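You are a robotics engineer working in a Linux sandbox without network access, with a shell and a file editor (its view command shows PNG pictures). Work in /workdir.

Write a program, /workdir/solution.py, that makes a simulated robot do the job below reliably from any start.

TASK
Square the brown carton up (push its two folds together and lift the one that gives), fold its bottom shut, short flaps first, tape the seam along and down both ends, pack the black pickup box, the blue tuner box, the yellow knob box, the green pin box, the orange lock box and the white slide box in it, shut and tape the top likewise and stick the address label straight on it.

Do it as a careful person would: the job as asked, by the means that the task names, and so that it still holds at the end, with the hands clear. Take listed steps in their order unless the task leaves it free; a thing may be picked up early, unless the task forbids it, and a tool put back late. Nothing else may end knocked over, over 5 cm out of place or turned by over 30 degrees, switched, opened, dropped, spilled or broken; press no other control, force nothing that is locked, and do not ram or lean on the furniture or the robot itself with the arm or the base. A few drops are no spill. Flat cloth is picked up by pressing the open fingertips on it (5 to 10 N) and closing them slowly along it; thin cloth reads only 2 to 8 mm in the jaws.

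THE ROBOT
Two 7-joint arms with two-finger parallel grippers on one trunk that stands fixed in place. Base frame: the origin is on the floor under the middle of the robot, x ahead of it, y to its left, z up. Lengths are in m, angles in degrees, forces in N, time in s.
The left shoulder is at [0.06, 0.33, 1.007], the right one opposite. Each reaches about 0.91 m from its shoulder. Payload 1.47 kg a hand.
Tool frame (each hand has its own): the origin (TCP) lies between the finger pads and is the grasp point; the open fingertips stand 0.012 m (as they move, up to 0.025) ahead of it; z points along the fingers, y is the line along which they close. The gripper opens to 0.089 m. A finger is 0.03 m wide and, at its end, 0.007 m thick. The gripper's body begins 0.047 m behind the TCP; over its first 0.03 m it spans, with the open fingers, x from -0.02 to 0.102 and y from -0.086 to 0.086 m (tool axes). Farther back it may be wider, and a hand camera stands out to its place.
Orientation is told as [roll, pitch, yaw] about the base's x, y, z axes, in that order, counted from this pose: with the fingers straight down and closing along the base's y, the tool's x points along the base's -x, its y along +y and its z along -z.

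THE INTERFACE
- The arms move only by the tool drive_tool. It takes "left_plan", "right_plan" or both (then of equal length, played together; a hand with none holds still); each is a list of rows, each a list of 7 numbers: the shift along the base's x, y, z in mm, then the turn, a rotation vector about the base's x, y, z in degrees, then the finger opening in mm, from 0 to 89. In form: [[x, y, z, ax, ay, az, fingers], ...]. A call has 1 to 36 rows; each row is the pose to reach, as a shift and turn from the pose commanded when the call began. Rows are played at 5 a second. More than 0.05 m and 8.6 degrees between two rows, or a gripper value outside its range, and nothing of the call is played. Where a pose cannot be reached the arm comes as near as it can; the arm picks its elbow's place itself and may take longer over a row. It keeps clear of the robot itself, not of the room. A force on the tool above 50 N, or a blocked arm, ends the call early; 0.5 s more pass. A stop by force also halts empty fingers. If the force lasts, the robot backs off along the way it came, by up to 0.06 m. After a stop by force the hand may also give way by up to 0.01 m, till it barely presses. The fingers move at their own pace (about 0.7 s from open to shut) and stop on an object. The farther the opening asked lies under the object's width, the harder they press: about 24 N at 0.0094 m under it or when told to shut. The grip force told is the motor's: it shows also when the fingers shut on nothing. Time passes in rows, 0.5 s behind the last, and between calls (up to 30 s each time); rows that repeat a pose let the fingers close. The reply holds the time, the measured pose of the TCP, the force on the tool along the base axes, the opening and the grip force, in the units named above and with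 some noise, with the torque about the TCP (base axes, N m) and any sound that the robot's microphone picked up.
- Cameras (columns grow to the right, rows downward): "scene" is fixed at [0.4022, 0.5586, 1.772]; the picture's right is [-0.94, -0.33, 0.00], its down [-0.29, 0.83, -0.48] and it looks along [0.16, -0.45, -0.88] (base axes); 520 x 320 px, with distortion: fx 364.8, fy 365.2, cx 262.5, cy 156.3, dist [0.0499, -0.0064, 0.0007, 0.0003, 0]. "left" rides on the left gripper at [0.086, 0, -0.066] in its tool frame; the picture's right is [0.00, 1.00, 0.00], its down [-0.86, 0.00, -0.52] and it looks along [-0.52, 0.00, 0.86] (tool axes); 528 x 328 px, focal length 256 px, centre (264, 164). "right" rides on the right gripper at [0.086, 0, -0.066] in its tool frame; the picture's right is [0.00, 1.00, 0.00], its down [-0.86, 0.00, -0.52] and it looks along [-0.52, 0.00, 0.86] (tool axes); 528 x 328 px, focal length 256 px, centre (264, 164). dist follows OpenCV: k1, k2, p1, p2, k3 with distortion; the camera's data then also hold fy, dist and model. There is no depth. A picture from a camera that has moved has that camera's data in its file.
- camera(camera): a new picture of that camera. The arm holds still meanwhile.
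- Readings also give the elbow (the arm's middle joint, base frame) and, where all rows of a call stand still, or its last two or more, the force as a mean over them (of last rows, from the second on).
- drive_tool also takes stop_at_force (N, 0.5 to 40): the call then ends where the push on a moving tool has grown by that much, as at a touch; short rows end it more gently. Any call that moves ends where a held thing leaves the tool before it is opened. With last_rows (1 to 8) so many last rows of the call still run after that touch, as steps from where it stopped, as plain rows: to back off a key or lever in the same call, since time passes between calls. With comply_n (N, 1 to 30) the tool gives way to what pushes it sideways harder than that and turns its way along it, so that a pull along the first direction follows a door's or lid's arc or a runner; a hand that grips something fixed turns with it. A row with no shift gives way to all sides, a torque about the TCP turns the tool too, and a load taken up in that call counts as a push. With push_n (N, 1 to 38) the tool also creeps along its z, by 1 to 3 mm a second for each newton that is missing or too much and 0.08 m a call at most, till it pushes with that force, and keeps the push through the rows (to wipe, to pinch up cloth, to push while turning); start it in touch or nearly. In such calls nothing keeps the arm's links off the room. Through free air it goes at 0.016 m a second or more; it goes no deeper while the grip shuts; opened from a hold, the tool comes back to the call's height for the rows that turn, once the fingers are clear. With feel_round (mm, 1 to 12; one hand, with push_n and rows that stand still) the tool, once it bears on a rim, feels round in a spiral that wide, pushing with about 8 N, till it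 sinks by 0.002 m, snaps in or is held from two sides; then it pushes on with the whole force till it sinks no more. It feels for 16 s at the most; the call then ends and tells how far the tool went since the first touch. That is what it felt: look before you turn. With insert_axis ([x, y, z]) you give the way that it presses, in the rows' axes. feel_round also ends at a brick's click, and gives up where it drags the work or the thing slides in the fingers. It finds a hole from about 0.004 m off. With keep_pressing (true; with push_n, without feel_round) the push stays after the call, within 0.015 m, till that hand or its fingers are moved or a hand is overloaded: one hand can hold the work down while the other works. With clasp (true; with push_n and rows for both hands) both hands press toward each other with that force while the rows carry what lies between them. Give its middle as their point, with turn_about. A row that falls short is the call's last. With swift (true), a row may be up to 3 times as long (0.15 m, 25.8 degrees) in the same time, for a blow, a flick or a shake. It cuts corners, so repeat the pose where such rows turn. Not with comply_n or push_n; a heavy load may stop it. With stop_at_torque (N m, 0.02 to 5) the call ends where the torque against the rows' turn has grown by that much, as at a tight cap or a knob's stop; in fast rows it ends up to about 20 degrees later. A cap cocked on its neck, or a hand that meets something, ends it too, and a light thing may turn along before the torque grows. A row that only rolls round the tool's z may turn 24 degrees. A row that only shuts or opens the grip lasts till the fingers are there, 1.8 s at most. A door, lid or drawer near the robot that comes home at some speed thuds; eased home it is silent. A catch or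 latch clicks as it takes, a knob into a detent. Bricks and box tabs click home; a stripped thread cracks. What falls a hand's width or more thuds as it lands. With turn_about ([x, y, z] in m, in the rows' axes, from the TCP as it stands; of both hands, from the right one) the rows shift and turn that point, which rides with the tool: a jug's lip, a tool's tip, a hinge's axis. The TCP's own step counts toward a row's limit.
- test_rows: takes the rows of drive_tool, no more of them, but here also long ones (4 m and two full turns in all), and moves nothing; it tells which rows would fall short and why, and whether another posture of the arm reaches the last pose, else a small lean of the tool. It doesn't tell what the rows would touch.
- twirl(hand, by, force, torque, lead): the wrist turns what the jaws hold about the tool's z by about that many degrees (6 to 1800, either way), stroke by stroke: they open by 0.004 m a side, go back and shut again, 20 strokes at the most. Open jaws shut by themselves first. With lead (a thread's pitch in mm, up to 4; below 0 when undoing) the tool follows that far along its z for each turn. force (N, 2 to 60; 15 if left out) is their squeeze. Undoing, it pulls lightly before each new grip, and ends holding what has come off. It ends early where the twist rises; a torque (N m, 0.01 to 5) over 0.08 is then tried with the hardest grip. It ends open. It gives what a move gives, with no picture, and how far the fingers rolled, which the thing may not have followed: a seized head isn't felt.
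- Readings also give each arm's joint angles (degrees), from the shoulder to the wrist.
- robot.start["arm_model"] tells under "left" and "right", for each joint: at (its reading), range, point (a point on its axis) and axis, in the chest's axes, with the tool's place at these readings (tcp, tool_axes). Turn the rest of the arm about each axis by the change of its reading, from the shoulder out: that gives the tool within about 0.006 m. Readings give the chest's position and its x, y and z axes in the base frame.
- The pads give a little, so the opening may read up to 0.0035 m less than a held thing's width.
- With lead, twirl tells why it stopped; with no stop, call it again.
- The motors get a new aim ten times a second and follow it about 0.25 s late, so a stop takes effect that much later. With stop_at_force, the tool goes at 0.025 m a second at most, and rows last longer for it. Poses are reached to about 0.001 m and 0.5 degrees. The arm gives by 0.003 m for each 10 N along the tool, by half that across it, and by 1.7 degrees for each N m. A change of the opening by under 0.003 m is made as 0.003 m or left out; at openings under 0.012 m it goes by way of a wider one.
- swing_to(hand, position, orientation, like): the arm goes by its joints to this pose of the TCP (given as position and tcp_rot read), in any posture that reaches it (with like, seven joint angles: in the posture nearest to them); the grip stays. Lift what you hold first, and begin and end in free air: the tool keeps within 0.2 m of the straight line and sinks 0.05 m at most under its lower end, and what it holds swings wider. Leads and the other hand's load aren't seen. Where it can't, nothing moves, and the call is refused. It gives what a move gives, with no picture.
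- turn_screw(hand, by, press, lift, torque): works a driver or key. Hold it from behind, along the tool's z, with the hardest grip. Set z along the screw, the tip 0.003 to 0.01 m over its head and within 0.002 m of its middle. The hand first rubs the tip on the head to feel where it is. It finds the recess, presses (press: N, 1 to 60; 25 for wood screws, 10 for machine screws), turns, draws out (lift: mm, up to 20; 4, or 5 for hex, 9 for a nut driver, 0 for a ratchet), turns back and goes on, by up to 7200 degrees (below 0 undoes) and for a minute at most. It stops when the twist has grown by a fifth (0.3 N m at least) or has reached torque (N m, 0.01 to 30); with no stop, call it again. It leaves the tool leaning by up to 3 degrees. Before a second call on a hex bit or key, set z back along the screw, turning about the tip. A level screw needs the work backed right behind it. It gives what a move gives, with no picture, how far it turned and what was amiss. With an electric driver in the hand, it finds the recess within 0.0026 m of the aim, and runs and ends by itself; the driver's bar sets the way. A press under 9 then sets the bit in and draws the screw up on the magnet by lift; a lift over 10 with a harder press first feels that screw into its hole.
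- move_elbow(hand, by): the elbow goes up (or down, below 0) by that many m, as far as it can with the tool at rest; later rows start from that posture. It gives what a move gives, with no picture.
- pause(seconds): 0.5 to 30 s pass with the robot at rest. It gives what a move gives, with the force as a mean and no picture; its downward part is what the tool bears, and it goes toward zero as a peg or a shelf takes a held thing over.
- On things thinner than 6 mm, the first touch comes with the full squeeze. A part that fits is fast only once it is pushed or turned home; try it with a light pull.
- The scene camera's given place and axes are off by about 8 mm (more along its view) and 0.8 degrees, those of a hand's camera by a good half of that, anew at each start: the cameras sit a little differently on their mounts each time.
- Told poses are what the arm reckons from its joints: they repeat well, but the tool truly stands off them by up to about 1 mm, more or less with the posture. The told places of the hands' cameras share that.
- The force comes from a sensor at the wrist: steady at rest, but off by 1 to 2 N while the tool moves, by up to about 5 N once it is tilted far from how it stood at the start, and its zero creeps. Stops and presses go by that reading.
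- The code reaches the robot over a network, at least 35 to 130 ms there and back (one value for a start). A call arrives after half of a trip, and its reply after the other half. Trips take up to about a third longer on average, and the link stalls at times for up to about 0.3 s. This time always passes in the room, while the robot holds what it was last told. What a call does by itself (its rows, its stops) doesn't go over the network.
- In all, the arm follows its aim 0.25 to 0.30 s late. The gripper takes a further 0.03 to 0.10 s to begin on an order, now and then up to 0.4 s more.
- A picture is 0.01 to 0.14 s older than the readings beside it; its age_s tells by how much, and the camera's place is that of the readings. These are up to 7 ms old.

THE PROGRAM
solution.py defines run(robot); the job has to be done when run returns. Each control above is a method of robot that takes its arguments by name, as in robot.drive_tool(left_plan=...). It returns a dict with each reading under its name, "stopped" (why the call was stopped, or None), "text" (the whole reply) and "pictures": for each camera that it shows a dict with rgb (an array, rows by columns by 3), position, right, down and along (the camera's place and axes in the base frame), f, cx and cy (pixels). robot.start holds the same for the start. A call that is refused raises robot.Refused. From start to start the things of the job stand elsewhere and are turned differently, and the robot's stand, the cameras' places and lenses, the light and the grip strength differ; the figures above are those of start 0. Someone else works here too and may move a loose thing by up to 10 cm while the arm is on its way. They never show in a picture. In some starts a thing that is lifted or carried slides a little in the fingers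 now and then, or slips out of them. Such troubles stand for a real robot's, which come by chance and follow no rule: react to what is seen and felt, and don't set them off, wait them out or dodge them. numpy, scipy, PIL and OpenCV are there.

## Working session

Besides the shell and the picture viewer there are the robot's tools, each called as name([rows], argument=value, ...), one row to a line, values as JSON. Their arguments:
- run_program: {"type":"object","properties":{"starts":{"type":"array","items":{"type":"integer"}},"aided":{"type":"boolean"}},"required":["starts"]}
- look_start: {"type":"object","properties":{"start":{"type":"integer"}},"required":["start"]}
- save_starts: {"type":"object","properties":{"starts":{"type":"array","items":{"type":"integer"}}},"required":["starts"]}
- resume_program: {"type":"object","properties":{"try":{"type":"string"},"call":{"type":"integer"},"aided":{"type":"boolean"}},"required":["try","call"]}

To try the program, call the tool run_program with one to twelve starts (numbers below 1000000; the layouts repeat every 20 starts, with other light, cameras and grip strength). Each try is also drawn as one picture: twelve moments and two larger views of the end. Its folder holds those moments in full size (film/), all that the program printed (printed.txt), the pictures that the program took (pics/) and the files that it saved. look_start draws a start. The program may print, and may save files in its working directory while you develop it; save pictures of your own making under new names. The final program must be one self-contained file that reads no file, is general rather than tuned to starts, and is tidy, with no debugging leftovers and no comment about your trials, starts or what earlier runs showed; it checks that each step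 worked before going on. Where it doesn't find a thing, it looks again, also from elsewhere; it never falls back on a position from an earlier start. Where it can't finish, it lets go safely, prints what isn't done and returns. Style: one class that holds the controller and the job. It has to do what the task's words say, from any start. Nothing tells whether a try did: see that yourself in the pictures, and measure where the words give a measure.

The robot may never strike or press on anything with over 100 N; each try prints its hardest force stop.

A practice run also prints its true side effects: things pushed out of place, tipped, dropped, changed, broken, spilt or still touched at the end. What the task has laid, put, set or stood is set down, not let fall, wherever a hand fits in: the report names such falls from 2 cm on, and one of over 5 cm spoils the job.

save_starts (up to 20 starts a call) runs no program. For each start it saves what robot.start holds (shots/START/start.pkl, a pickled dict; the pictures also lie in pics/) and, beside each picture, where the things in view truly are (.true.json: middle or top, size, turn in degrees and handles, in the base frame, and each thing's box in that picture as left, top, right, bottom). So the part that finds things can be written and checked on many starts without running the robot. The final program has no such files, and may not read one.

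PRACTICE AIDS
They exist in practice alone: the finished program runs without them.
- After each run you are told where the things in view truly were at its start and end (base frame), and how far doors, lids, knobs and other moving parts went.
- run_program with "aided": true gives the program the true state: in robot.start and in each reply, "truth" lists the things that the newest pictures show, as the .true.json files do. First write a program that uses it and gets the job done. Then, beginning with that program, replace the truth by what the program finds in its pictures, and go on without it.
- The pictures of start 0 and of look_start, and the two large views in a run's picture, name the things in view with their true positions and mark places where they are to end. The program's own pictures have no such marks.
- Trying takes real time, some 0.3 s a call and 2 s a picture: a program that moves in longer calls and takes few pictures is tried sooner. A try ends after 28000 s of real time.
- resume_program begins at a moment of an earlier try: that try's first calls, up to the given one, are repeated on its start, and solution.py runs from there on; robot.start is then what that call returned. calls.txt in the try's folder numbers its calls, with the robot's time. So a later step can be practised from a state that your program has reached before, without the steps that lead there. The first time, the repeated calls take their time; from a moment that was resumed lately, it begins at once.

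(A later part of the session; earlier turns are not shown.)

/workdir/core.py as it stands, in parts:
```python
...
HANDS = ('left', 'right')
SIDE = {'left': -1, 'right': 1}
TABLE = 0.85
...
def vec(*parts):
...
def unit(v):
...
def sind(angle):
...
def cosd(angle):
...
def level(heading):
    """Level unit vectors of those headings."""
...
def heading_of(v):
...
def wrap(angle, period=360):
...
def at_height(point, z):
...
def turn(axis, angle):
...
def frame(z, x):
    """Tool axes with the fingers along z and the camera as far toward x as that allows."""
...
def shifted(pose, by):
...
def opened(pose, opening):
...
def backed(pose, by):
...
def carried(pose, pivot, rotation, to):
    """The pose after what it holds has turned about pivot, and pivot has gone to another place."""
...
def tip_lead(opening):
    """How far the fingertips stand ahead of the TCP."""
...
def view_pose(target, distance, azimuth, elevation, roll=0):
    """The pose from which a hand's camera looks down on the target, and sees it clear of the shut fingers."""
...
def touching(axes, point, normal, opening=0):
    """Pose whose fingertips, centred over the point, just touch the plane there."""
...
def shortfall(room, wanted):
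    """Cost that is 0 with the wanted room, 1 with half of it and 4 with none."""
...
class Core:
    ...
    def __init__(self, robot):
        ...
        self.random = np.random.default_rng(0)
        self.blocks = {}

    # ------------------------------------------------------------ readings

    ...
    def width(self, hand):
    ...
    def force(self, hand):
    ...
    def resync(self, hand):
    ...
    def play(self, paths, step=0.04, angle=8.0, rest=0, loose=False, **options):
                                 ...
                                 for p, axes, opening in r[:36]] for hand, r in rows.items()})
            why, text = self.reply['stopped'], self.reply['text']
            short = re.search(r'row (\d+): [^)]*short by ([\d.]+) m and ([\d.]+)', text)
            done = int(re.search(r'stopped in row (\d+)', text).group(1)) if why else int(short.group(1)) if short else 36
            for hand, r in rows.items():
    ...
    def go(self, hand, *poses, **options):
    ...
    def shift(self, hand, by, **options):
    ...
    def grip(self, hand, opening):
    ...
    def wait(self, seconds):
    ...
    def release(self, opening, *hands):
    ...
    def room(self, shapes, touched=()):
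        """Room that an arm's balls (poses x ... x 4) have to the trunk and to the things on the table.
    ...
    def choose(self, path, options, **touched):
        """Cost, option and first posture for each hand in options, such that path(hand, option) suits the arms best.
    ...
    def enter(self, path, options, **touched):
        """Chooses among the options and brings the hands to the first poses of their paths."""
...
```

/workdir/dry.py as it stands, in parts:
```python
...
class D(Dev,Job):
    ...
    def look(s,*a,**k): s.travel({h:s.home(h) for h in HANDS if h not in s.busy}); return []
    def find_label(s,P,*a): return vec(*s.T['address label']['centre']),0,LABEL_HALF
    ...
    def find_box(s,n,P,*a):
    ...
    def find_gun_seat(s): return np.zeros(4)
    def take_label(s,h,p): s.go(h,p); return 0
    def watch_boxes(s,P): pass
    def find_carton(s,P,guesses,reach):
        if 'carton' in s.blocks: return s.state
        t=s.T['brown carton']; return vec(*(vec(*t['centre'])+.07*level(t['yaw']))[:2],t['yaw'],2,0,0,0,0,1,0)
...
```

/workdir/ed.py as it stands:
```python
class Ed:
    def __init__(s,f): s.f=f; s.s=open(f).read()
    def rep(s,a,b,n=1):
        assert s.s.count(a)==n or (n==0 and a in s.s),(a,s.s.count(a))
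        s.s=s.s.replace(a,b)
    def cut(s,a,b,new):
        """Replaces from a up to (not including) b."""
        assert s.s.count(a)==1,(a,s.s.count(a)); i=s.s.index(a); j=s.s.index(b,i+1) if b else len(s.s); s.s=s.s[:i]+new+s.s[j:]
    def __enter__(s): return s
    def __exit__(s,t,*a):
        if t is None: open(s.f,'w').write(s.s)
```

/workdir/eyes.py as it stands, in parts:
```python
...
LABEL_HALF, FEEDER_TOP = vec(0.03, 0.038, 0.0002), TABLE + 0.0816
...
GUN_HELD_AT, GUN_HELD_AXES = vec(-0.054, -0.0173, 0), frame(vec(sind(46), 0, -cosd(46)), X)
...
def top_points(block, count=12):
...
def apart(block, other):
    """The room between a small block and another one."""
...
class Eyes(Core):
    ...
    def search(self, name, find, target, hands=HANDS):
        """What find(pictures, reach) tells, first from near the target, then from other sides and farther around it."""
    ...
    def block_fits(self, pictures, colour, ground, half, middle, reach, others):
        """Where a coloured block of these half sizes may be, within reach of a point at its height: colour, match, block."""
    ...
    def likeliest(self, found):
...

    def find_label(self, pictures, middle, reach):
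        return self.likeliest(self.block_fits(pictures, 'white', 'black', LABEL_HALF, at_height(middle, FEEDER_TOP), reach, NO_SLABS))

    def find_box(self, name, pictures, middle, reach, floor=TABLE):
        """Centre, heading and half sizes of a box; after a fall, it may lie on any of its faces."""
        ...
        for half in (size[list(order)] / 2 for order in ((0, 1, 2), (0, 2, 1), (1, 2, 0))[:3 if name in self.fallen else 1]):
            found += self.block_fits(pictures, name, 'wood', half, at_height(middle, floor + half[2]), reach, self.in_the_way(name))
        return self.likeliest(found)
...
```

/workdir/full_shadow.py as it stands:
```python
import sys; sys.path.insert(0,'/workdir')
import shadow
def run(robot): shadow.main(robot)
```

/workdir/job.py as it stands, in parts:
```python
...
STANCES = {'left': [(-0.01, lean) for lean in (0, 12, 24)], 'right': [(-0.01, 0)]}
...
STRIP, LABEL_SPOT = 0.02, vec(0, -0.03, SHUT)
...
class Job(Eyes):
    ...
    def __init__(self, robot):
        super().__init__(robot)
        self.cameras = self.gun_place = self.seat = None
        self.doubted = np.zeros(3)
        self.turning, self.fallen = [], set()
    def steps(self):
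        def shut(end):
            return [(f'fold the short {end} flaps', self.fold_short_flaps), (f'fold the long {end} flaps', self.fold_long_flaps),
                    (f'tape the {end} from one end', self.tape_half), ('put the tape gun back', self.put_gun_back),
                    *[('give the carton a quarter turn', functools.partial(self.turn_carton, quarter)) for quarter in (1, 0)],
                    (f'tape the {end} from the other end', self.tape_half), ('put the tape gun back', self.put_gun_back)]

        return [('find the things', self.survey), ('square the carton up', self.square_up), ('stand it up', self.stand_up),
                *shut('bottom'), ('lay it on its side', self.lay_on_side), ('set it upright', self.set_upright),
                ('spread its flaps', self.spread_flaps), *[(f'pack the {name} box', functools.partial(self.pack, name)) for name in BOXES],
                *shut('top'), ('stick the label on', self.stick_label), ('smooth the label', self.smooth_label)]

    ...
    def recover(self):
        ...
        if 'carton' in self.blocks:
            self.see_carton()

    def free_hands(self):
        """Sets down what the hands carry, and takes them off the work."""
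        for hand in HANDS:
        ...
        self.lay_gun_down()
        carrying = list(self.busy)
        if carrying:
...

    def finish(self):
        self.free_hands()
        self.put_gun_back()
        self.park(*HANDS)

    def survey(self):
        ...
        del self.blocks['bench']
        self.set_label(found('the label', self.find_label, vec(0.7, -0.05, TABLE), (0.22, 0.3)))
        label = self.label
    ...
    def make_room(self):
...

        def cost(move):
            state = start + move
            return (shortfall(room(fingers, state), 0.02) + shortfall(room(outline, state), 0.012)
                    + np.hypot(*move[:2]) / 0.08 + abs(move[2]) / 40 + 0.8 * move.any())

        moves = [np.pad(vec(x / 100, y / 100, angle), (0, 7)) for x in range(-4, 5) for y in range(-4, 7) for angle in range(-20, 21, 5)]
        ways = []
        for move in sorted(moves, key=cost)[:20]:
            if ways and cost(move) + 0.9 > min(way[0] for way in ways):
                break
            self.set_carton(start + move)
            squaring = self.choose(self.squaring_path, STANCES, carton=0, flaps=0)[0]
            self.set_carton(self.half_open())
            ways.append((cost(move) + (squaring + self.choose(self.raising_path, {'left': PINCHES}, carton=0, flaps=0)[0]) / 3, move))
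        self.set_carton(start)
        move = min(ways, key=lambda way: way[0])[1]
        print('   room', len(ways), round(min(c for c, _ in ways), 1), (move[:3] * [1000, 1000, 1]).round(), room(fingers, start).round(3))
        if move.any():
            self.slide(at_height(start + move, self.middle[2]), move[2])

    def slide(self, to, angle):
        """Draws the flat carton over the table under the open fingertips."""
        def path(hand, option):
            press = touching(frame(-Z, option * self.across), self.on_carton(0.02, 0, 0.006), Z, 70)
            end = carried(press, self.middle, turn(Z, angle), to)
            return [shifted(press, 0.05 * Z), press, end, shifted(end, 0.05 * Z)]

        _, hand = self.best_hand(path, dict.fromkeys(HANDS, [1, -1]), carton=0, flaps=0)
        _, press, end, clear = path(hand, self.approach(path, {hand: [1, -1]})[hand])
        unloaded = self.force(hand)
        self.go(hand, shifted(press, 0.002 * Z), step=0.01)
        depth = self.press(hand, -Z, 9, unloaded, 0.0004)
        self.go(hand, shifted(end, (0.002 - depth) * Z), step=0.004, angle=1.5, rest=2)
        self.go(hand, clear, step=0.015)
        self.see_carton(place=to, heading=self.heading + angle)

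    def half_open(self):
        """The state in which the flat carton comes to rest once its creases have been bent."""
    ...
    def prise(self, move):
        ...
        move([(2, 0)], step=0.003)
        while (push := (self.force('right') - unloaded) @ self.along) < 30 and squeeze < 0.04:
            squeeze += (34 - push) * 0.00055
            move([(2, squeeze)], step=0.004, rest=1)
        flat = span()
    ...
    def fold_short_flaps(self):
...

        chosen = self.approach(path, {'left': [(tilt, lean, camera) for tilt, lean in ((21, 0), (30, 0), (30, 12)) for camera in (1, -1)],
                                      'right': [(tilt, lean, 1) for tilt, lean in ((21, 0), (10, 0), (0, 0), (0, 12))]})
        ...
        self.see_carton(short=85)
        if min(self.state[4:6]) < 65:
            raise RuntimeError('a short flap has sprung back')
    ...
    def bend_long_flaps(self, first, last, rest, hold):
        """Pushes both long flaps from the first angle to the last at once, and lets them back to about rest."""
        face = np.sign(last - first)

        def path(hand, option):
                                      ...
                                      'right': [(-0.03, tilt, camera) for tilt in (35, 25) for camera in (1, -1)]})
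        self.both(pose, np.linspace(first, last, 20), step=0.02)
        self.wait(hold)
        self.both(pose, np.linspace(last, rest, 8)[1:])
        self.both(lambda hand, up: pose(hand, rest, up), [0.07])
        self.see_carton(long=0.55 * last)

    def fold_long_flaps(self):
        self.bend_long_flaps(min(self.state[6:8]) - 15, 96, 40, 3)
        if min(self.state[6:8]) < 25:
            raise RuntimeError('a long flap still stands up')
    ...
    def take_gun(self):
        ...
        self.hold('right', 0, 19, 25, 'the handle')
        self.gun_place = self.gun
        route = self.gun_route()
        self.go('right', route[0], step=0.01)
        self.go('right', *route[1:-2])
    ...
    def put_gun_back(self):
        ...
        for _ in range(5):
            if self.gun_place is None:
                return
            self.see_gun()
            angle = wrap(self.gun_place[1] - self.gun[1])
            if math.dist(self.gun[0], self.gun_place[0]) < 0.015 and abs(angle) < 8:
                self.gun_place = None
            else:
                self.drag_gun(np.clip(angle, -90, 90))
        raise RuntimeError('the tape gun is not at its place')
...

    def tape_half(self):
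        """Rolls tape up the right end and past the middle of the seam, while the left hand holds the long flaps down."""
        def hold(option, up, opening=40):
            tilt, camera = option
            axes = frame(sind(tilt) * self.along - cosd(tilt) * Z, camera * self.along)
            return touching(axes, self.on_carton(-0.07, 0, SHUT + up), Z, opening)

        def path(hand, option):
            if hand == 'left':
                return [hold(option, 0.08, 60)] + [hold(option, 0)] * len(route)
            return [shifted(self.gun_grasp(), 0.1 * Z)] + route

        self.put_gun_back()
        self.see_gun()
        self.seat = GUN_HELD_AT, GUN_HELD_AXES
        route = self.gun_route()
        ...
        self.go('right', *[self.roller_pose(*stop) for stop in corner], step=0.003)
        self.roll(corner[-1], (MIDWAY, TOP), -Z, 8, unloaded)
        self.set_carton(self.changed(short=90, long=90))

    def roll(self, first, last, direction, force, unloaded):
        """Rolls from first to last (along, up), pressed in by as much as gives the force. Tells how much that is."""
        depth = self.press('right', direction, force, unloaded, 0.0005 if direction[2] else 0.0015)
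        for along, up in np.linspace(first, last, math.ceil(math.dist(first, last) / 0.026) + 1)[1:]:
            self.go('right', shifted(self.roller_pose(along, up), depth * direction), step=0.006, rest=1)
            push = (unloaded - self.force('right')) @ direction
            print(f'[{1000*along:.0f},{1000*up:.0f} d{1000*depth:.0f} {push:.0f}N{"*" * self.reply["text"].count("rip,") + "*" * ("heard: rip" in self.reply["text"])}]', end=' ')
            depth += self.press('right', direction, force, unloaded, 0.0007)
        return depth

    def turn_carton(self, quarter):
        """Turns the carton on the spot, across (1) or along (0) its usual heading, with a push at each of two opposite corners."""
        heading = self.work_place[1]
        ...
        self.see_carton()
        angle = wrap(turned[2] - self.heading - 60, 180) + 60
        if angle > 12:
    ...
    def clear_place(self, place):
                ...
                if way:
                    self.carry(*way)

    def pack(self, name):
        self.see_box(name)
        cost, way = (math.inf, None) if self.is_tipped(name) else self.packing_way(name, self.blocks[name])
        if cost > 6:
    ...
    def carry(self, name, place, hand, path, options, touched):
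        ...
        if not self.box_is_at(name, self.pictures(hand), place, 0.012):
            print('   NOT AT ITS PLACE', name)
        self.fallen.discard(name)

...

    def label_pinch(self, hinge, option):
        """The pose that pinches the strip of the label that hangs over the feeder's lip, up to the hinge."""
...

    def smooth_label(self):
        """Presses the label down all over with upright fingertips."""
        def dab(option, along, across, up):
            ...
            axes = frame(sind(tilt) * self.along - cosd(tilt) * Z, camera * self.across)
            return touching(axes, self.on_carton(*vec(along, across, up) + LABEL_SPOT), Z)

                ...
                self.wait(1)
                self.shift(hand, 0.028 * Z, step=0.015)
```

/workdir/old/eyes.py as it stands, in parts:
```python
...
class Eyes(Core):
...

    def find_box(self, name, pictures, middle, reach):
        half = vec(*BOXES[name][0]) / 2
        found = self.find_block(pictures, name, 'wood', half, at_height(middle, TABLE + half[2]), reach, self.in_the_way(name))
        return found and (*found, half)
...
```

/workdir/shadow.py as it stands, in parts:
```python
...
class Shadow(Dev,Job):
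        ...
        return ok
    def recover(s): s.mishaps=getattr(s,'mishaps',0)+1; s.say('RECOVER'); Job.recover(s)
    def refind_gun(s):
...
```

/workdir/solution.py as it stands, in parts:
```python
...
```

```bash
cd /workdir && python - <<'EOF'
from ed import Ed
with Ed('core.py') as e:
    e.rep("""            why, text = self.reply['stopped'], self.reply['text']
""","""            why, text = self.reply['stopped'], self.reply['text']
            self.rips += str(self.reply.get('heard')).count('rip')
""")
    e.rep("""        self.blocks = {}
""","""        self.blocks = {}
        self.rips = 0
""")
with Ed('eyes.py') as e:
    e.rep("""    def find_label(self, pictures, middle, reach):
        return self.likeliest(self.block_fits(pictures, 'white', 'black', LABEL_HALF, at_height(middle, FEEDER_TOP), reach, NO_SLABS))
""","""    def find_label(self, pictures, middle, reach, ground='black'):
        return self.likeliest(self.block_fits(pictures, 'white', ground, LABEL_HALF, middle, reach, NO_SLABS))
""")
    e.rep("def find_box(self, name, pictures, middle, reach, floor=TABLE):","def find_box(self, name, pictures, middle, reach):")
    e.rep("at_height(middle, floor + half[2])","at_height(middle, TABLE + half[2])")
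with Ed('job.py') as e:
    e.rep("""        self.cameras = self.gun_place = self.seat = None
""","""        self.cameras = self.gun_place = self.seat = self.label_hand = None
        self.gun_is_out = self.tape_is_laid = False
""")
    e.cut("        def shut(end):","        return [('find the things'","""        def shut(end):
            return [(f'fold the short {end} flaps', self.fold_short_flaps), (f'fold the long {end} flaps', self.fold_long_flaps),
                    (f'tape the {end} from one end', self.tape_half),
                    *[('give the carton a quarter turn', functools.partial(self.turn_carton, quarter)) for quarter in (1, 0)],
                    (f'tape the {end} from the other end', self.tape_half)]

""")
    e.rep("""*shut('top'), ('stick the label on', self.stick_label), ('smooth the label', self.smooth_label)]""",
          """*shut('top'), ('take the label', self.take_label), ('stick the label on', self.stick_label),
                ('smooth the label', self.smooth_label)]""")
    e.rep('''"""Sets down what the hands carry, and takes them off the work."""''','''"""Sets down what the hands carry, but for the label, and takes them off the work."""''')
    e.rep("carrying = list(self.busy)","carrying = [hand for hand in self.busy if hand != self.label_hand]")
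    e.rep("""    def finish(self):
        self.free_hands()
""","""    def finish(self):
        self.label_hand = None
""")
    e.rep("vec(0.7, -0.05, TABLE), (0.22, 0.3)","vec(0.7, -0.05, FEEDER_TOP), (0.22, 0.3)")
    # room
    e.cut("        def cost(move):","    def half_open(self):",'''        def cost(move):
            return (shortfall(room(fingers, start + move), 0.02) + shortfall(room(outline, start + move), 0.012)
                    + np.linalg.norm(move) / 0.08 + 0.8 * move.any())

        ways = []
        for move in sorted((np.pad(vec(x, y) / 100, (0, 8)) for x in range(-12, 13, 2) for y in range(-12, 13, 2)), key=cost)[:60]:
            if ways and cost(move) + 0.6 > min(way[0] for way in ways):
                break
            self.set_carton(start + move)
            squaring = self.choose(self.squaring_path, STANCES, carton=0, flaps=0)[0]
            self.set_carton(self.half_open())
            ways.append((cost(move) + (squaring + self.choose(self.raising_path, {'left': PINCHES}, carton=0, flaps=0)[0]) / 3, move))
        self.set_carton(start)
        move = min(ways, key=lambda way: way[0])[1]
        print('   room', len(ways), round(min(c for c, _ in ways), 1), (move[:2] * 1000).round(), room(fingers, start).round(3))
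        if move.any():
            self.slide(at_height(move, 0))

    def slide(self, by):
        """Draws the flat carton over the table under the open fingertips."""
        def path(hand, option):
            press = touching(frame(-Z, option * self.across), self.on_carton(0.02, 0, 0.006), Z, 70)
            end = shifted(press, by + 0.004 * unit(by))
            return [shifted(press, 0.05 * Z), press, end, shifted(end, 0.05 * Z)]

        _, hand = self.best_hand(path, dict.fromkeys(HANDS, [1, -1]), carton=0, flaps=0)
        _, press, end, clear = path(hand, self.approach(path, {hand: [1, -1]})[hand])
        unloaded = self.force(hand)
        self.go(hand, shifted(press, 0.002 * Z), step=0.01)
        depth = self.press(hand, -Z, 9, unloaded, 0.0004)
        self.go(hand, shifted(end, (0.002 - depth) * Z), step=0.004, rest=2)
        self.go(hand, clear, step=0.015)
        self.see_carton(place=self.middle + by)

''')
    e.rep("""        while (push := (self.force('right') - unloaded) @ self.along) < 30 and squeeze < 0.04:
            squeeze += (34 - push) * 0.00055
""","""        while (push := max((self.force('right') - unloaded) @ self.along, 0.75 * np.linalg.norm(self.force('left')))) < 30 and squeeze < 0.04:
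            squeeze += (33 - push) * 0.00055
""")
    # flaps
    e.cut("        chosen = self.approach(path, {'left': [(tilt, lean, camera) for tilt, lean in ((21, 0), (30, 0)","        if min(self.state[4:6]) < 65:",
'''        options = {'left': [(tilt, lean, camera) for tilt, lean in ((21, 0), (30, 0), (30, 12)) for camera in (1, -1)],
                   'right': [(tilt, lean, 1) for tilt, lean in ((21, 0), (10, 0), (0, 0), (0, 12))]}
        for _ in range(3):
            chosen = self.approach(path, options)
            self.both(lambda hand, angle: pose(hand, chosen[hand], angle), range(-15, 151, 15))
            self.wait(10)
            self.both(lambda hand, angle: pose(hand, chosen[hand], angle), range(140, 59, -10))
            self.both(lambda hand, up: pose(hand, chosen[hand], 60, up), [0.08])
            self.see_carton(short=85)
            if min(self.state[4:6]) > 82:
                return
''')
    e.rep('''"""Pushes both long flaps from the first angle to the last at once, and lets them back to about rest."""''',
          '''"""Pushes both long flaps from the first angle to the last at once, and lets them back to about rest.

        Tells whether they gave way."""''')
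    e.rep("""        self.both(pose, np.linspace(first, last, 20), step=0.02)
        self.wait(hold)
""","""        self.both(pose, [first], step=0.02)
        if self.both(pose, np.linspace(first, last, 20)[1:], stop_at_force=16):
            self.recover()
            return False
        self.wait(hold)
""")
    e.rep("""        self.see_carton(long=0.55 * last)
""","""        self.see_carton(long=0.55 * last)
        return True
""")
    e.rep("""        self.bend_long_flaps(min(self.state[6:8]) - 15, 96, 40, 3)
""","""        if not self.bend_long_flaps(min(self.state[6:8]) - 15, 96, 40, 3) and max(self.state[6:8]) < 25:
            self.fold_short_flaps()
""")
    # gun
    e.rep("""        self.gun_place = self.gun
        route = self.gun_route()
""","""        if not self.gun_place or math.dist(self.gun[0], self.gun_place[0]) > 0.025:
            self.gun_place = self.gun
        self.gun_is_out, self.seat = True, (GUN_HELD_AT, GUN_HELD_AXES)
        route = self.gun_route()
        self.set_gun(self.gun_place)
""")
    e.rep("""            if self.gun_place is None:
                return
""","""            if not self.gun_is_out:
                return
""")
    e.rep("""            if math.dist(self.gun[0], self.gun_place[0]) < 0.015 and abs(angle) < 8:
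                self.gun_place = None
            else:
""","""            self.gun_is_out = math.dist(self.gun[0], self.gun_place[0]) > 0.02 or abs(angle) > 10
            if self.gun_is_out:
""")
    e.rep("""    def tape_half(self):
        \"\"\"Rolls tape up""","""    def tape_half(self):
        \"\"\"Tapes the carton's right half, puts the gun back and makes sure that the tape holds the flaps shut.\"\"\"
        if not self.tape_is_laid:
            self.lay_tape()
        self.tape_is_laid = True
        self.turning = [self.changed(short=90, long=90), self.changed(short=85, long=50)]
        self.put_gun_back()
        self.see_carton()
        self.tape_is_laid = False
        if min(self.state[6:8]) < 75:
            raise RuntimeError('the tape does not hold the flaps')
        self.set_carton(self.changed(short=90, long=90))

    def lay_tape(self):
        \"\"\"Rolls tape up""")
    e.rep("""        self.put_gun_back()
        self.see_gun()
        self.seat =""","""        self.put_gun_back()
        self.see_gun()
        self.seat =""")
    e.rep("""        self.roll(corner[-1], (MIDWAY, TOP), -Z, 8, unloaded)
        self.set_carton(self.changed(short=90, long=90))
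""","""        self.roll(corner[-1], (MIDWAY, TOP), -Z, 8, unloaded)
""")
    e.rep('''        """Rolls from first to last (along, up), pressed in by as much as gives the force. Tells how much that is."""
''','''        """Rolls from first to last (along, up), pressed in by as much as gives the force. Tells how much that is.

        The tape is heard to rip off its roll every few centimetres."""
        rips = self.rips
''')
    e.rep("""            depth += self.press('right', direction, force, unloaded, 0.0007)
""","""            depth += self.press('right', direction, force, unloaded, 0.0007)
        print('rips', self.rips - rips)
        if self.rips - rips < math.dist(first, last) // 0.04:
            raise RuntimeError('the tape does not run off its roll')
""")
    e.rep("""        self.see_carton()
        angle = wrap(turned[2]""","""        angle = wrap(turned[2]""")
    # boxes
    e.rep("""    def pack(self, name):
        self.see_box(name)
""","""    def has_fallen_in(self, name):
        \"\"\"Whether a box that has left the fingers lies in the carton: seen there whole, or in part and nowhere else.\"\"\"
        pictures = self.look(self.middle, 0.4, other_way=1)
        found = self.find_box(name, pictures, self.blocks[name][0], (0.2, 0.2))
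        inside = top_points((at_height(self.middle, TABLE + 0.03), self.heading, vec(*OUTER, 0)), 40)
        return apart(found or self.blocks[name], self.blocks['carton']) < -0.005 and colour_share(pictures, name, inside, self.panels).mean() > 0.01

    def pack(self, name):
        if name not in self.fallen or not self.has_fallen_in(name):
            self.put_in(name)
        del self.blocks[name]

    def put_in(self, name):
        \"\"\"Takes the box to its place in the carton; if that suits the arms better, by way of another spot on the table.\"\"\"
        self.see_box(name)
""")
    e.rep("""        self.carry(*way)
        del self.blocks[name]
""","""        self.carry(*way)
""")
    e.rep("""            print('   NOT AT ITS PLACE', name)
""","""            raise RuntimeError(f'the {name} box is not at its place')
""")
    # label
    e.cut("    def label_pinch(self","    def smooth_label(self):",'''    def label_pinch(self, option):
        """The pose that pinches the strip of the label that hangs over the feeder's lip."""
        swing, offset, camera = option
        strip = self.label_axes @ turn(Y, 15)
        axes = strip @ frame(level(swing), camera * level(swing + 90))
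        tip = self.label - STRIP / 2 * self.label_axes[:, 0] + strip @ vec(-0.0015 - 0.015 * abs(sind(swing)), offset, 0)
        return tip - tip_lead(0) * axes[:, 2], axes, 0

    def laying_path(self, hand, spot):
        """Poses that set the far edge of the label on the carton and unroll the rest of it about that edge."""
        toward = -SIDE[hand] * self.along
        rotation = turn(Z, heading_of(toward)) @ turn(Y, 35) @ self.label_axes.T
        edge = spot + 1.5 * STRIP * toward
        arc = [edge + 1.97 * STRIP * (sind(angle) * Z - cosd(angle) * toward) for angle in (50, 40, 30, 20, 11)]
        return [carried(self.label_grasp, self.label - STRIP / 2 * self.label_axes[:, 0], rotation, point) for point in [arc[0] + 0.05 * Z] + arc]

    def peel(self, hand, pinch):
        """Pinches the label a little above its plane and tries it with a light pull, until it leaves its backing."""
        ahead = self.label_axes[:, 0]
        for _ in range(40):
            self.label_grasp = shifted(pinch, self.random.uniform(-0.001, 0.001) * ahead)
            grasp = shifted(self.label_grasp, self.random.uniform(0.0025, 0.0048) * Z)
            for _ in range(2):
                self.resync(hand)
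                self.go(hand, opened(grasp, 24), step=0.01, rest=2)
            unloaded = self.force(hand)
            self.grip(hand, 0)
            free = abs(self.force(hand) - unloaded)[2] < 1.5
            for by in (0.0015, 0.0025):
                if free:
                    self.shift(hand, -by * ahead, rest=2)
                    free = abs((self.force(hand) - unloaded) @ ahead) < 1
            print(f'{(1000 * (grasp[0] - pinch[0])[::2]).round(1)} w{self.width(hand):.1f}', end=' ')
            if free and self.width(hand) > 0.1:
                return
            self.go(hand, grasp)
            self.grip(hand, 24)
        raise RuntimeError('the label does not come off its backing')

    def take_label(self):
        def path(hand, option):
            pinch = self.label_pinch(option)
            return [opened(backed(pinch, 0.05), 24), opened(pinch, 24), shifted(pinch, self.label_axes @ vec(-0.03, 0, 0.08))]

        if self.label_hand in self.busy:
            return
        place = self.label
        self.set_label(self.search('the label', lambda pictures, reach: self.find_label(pictures, place, (reach, reach)), place))
        options = [(swing, offset, camera) for swing, offset in ((0, 0), (0, 0.015), (-15, 0.015), (-30, 0.02), (15, -0.015)) for camera in (1, -1)]
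        _, hand = self.best_hand(path, dict.fromkeys(HANDS, options), feeder=0)
        self.peel(hand, self.label_pinch(self.enter(path, {hand: options}, feeder=0)[hand]))
        self.label_hand, self.busy[hand] = hand, 0.1
        self.shift(hand, self.label_axes @ vec(-0.02, 0, 0.02), step=0.005)
        self.shift(hand, self.label_axes @ vec(-0.01, 0, 0.06), step=0.015)

    def lay_label(self, hand):
        """Lays the label on the carton, and pins it there with the other hand while the fingers come off its glue."""
        other, toward, spot = HANDS[hand == 'left'], -SIDE[hand] * self.along, self.on_carton(*LABEL_SPOT)
        poses = self.laying_path(hand, spot)

        def pin(option, up):
            tilt, camera = option
            axes = frame(-sind(tilt) * toward - cosd(tilt) * Z, camera * self.across)
            return touching(axes, spot + (0.018 - 0.007 * cosd(tilt) + 0.3 * up) * toward + up * Z, Z)

        def path(which, option):
            return poses if which == hand else [pin(option, 0.07)] * 5 + [pin(option, 0)]

        option = self.approach(path, {hand: [0], other: [(tilt, camera) for tilt in (40, 50) for camera in (1, -1)]})[other]
        self.go(hand, poses[1], step=0.01)
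        self.go(hand, *poses[2:], step=0.004, rest=1)
        self.go(other, pin(option, 0.012), step=0.015, rest=2)
        unloaded = self.force(other)
        self.go(other, pin(option, 0), step=0.003)
        self.press(other, -Z, 8, unloaded, 0.0005)
        self.wait(2)
        self.release(8, hand)
        self.go(hand, backed(self.aim[hand], 0.028), step=0.003)
        self.go(hand, backed(self.aim[hand], 0.06))
        self.go(other, pin(option, 0.07), step=0.015)

    def see_stuck_label(self):
        """The middle of the label on the carton, where it has to lie straight."""
        self.see_carton()
        top = self.on_carton(0, 0, SHUT + 0.001)
        centre, heading, _ = self.search('the label', lambda pictures, _: self.find_label(pictures, top, (0.11, 0.11), 'wood'), top)
        print('   label at', ((centre - top) @ turn(Z, self.heading) * 1000).round(), wrap(heading - self.heading, 180))
        if abs(wrap(heading - self.heading, 90)) > 10:
            raise RuntimeError('the label is askew')
        return at_height(centre, top[2] - 0.001)

    def stick_label(self):
        if self.label_hand in self.busy:
            self.lay_label(self.label_hand)
        self.label = self.see_stuck_label()

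''')
    e.rep("self.on_carton(*vec(along, across, up) + LABEL_SPOT), Z)","self.label + along * self.along + across * self.across + up * Z, Z)")
    e.rep("""                self.shift(hand, 0.028 * Z, step=0.015)
""","""                self.shift(hand, 0.028 * Z, step=0.015)
        self.see_stuck_label()
""")
with Ed('dry.py') as e:
    e.rep("def take_label(s,h,p): s.go(h,p); return 0","def peel(s,h,p): s.go(h,p); s.label_grasp=p\n    def see_stuck_label(s): return s.on_carton(*LABEL_SPOT)\n    def roll(s,a,b,*c): s.go('right',s.roller_pose(*b)); return 0")
    e.rep("if 'carton' in s.blocks: return s.state","if 'carton' in s.blocks: return guesses[0] if s.tape_is_laid else s.state")
EOF
cat > t29.py <<'EOF'
from vd import *
from eyes import *
np.set_printoptions(linewidth=200,suppress=True)
for run in ['runs/090_start34','runs/090_start40','runs/090_start47','runs/090_start49']:
    f=sorted(glob.glob(run+'/look*.pkl'))[-1]
    P,I,s=dump(f); i=I[-1]; restore(s,i); st=i['found']; top=at_height(st,TABLE+2*SHUT+.001); r=s.find_label(P,top,(.11,.11),'wood')
    T={}; [T.update(p['truth']) for p in P]; t=T['address label']
    print(f,s.scores,r and ((r[0]-t['centre'])*1000).round(),r and wrap(r[1]-t['yaw']-90,180),((vec(*t['centre'])-top)@turn(Z,st[2])*1000).round(),wrap(t['yaw']+90-st[2],180))
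EOF
python t29.py; time OMP_NUM_THREADS=1 python dry.py
```

```text
runs/090_start34/look089.pkl (np.float32(0.8735647), np.float64(0.7727460809885836)) [-1.  0.  1.] 0.22934509509661893 [ -2. -28.  -1.] 0.5502424210920367
runs/090_start40/look068.pkl (np.float32(0.78873116), np.float64(0.8111531311913975)) [-1.  1.  1.] 0.051760586470123826 [ -2. -29.  -1.] 0.24886096273121439
runs/090_start47/look061.pkl (np.float32(0.7876633), np.float64(0.7951036388277049)) [-1.  1.  1.] -0.15408269979599254 [ -2. -30.  -1.] -0.7408588748157854
runs/090_start49/look079.pkl (np.float32(0.8233544), np.float64(0.8674095144166748)) [ 0. -0.  1.] -0.5894748838271653 [ -1. -31.  -1.] 0.2597418766147257
 0 car21=6
 1  !!
 2 
 3 
 4 
 5 
 6 car15=5
 7 car17=6
 8  !!
 9 
10 lay25=5
11 
12 
13 
14 
15 
16 
17 
18  !!
19 car17=6
real	2m26.306s
user	4m46.845s
sys	0m0.649s
```

```bash
cd /workdir && OMP_NUM_THREADS=1 python dry.py 1 8 18 | grep -av 'rips\|^\[' | cut -c1-260; cat fake.py
```

```text
 1  !!
 8  !!
18  !!
1    room 4 2.6 [-40.  20.] 0.014
   black: direct 212.5, relay 1.4 left
   blue: direct 434.3, relay 1.2 left
   green: direct 122.7, relay 0.9 right
   orange: direct 106.8, relay 0.9 left
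   !! right short 5 mm, joint room 59 [('go', 340), ('smooth_label', 940), ('insist', 40)] [ 85. -14. -72. 116. -14.  69. -11.]
   !! right short 4 mm, joint room 57 [('go', 340), ('smooth_label', 940), ('insist', 40)] [ 118.  -20. -102.  105.  -20.   72.   -9.]
   !! right short 3 mm, joint room 59 [('go', 340), ('smooth_label', 940), ('insist', 40)] [ 81. -13. -67. 117. -13.  68. -11.]

8    room 1 1.7 [-20. -20.] -0.004
   !! right short 9 mm, joint room 41 [('go', 340), ('take_gun', 502), ('lay_tape', 583)] [  90.   18. -101.  115.   65.   47.  106.]
   !! right short 9 mm, joint room 41 [('go', 340), ('take_gun', 502), ('lay_tape', 583)] [  90.   18. -101.  115.   65.   47.  106.]
   blue: direct 115.2, relay 1.1 right
   yellow: direct 58.2, relay 1.0 right
   green: direct 154.2, relay 1.1 left
   orange: direct 202.7, relay 0.8 left
   white: direct 328.3, relay 0.9 left

18    room 1 1.1 [0. 0.] 0.013
   !! right short 3 mm, joint room 17 [('go', 340), ('lay_gun_down', 512), ('free_hands', 80)] [ 79. -15. -98. 136.  78.   5. -98.]
   !! right short 4 mm, joint room 43 [('go', 340), ('lay_gun_down', 515), ('free_hands', 80)] [  75.   31. -113.  138.   89.   50.  -96.]
   !! right short 3 mm, joint room 17 [('go', 340), ('lay_gun_down', 512), ('free_hands', 80)] [ 79. -15. -98. 136.  78.   5. -98.]
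   !! right short 4 mm, joint room 43 [('go', 340), ('lay_gun_down', 515), ('free_hands', 80)] [  75.   31. -113.  138.   89.   50.  -96.]
   blue: direct 132.5, relay 0.8 left
   green: direct 232.8, relay 0.9 left
   orange: direct 265.4, relay 1.3 left

"""Kinematic stand-in for the robot (offline dry runs)."""
from core import *
class Refused(Exception): pass
class Fake:
    Refused=Refused
    def __init__(s,q=None):
        s.q={'left':vec(50.6,-26.7,-15.4,104.8,-7,101,-144.7),'right':vec(49.6,-17.3,-11.8,113.2,-3.5,83.7,-141.2)}
        if q: s.q={h:vec(*q[h]) for h in q}
        s.g={h:88.7 for h in HANDS}; s.calls=0; s.start=s.out(); s.log=[]
    def out(s):
        r={'stopped':None,'text':'','clock':0}; s.calls+=1
        for h in HANDS:
            _,_,p,R=chain(h,s.q[h][None])
            r.update({h+'_position':p[0].tolist(),h+'_tcp_rot':Rotation.from_matrix(R[0]@DOWN).as_euler('xyz',degrees=True).tolist(),h+'_grip_width':s.g[h]/1000,h+'_ft_force':[0,0,0],h+'_torque':[0,0,0],h+'_grip_force':0,h+'_joint angles':s.q[h].tolist()})
        return r
    def pause(s,seconds): return s.out()
    def swing_to(s,hand,position,orientation,like): s.q[hand]=vec(*like); return s.out()
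    def drive_tool(s,**k):
        for h in HANDS:
            if h+'_plan' not in k: continue
            _,_,p,R=chain(h,s.q[h][None]); rows=np.array(k[h+'_plan'])
            run,short=follow(h,s.q[h][None],[(p[0],R[0],0)]+[(p[0]+r[:3]/1000,Rotation.from_rotvec(np.radians(r[3:6])).as_matrix()@R[0],r[6]) for r in rows])
            if short[0]>0.002 or joint_room(run[:,0]).min()<2: print(f'   !! {h} short {1000*short[0]:.0f} mm, joint room {joint_room(run[:,0]).min():.0f}',[(f.function,f.lineno) for f in __import__('inspect').stack(0)[3:6]],run[-1,0].round())
            s.q[h]=run[-1,0]; s.g[h]=rows[-1,6]
        return s.out()
```

```bash
cd /workdir && python - <<'EOF'
from ed import Ed
with Ed('shadow.py') as e:
    e.rep("    def recover(s):","""    def end_views(s,tag):
        path=lambda h,o:[view_pose(s.on_carton(SIDE[h]*.08,0,.02),o[0],s.heading+90+SIDE[h]*o[1],o[2],o[3])]
        s.enter(path,{h:[(d,a,e,r) for d,a,e in ((.22,70,35),(.22,55,45),(.2,45,50)) for r in (0,90,-90,180)] for h in HANDS})
        for p in s.pictures(*HANDS): cv2.imwrite(f"view_{tag}_{p['camera']}.png",p['rgb'][:,:,::-1])
        T=s.truth_of(s.lastpics); s.say('label z',T.get('address label',{}).get('centre'),'flaps',[round(t['now']) for n,t in T.items() if 'flap' in n])
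    def lay_on_side(s):
        if not s.lying and not getattr(s,'viewed',0): s.viewed=1; s.end_views('bottom')
        Job.lay_on_side(s)
    def finish(s):
        if not hasattr(s,'gave_up'): s.end_views('top')
        Job.finish(s)
    def recover(s):""")
EOF
cp full_shadow.py solution.py
```

```text
(no output)
```

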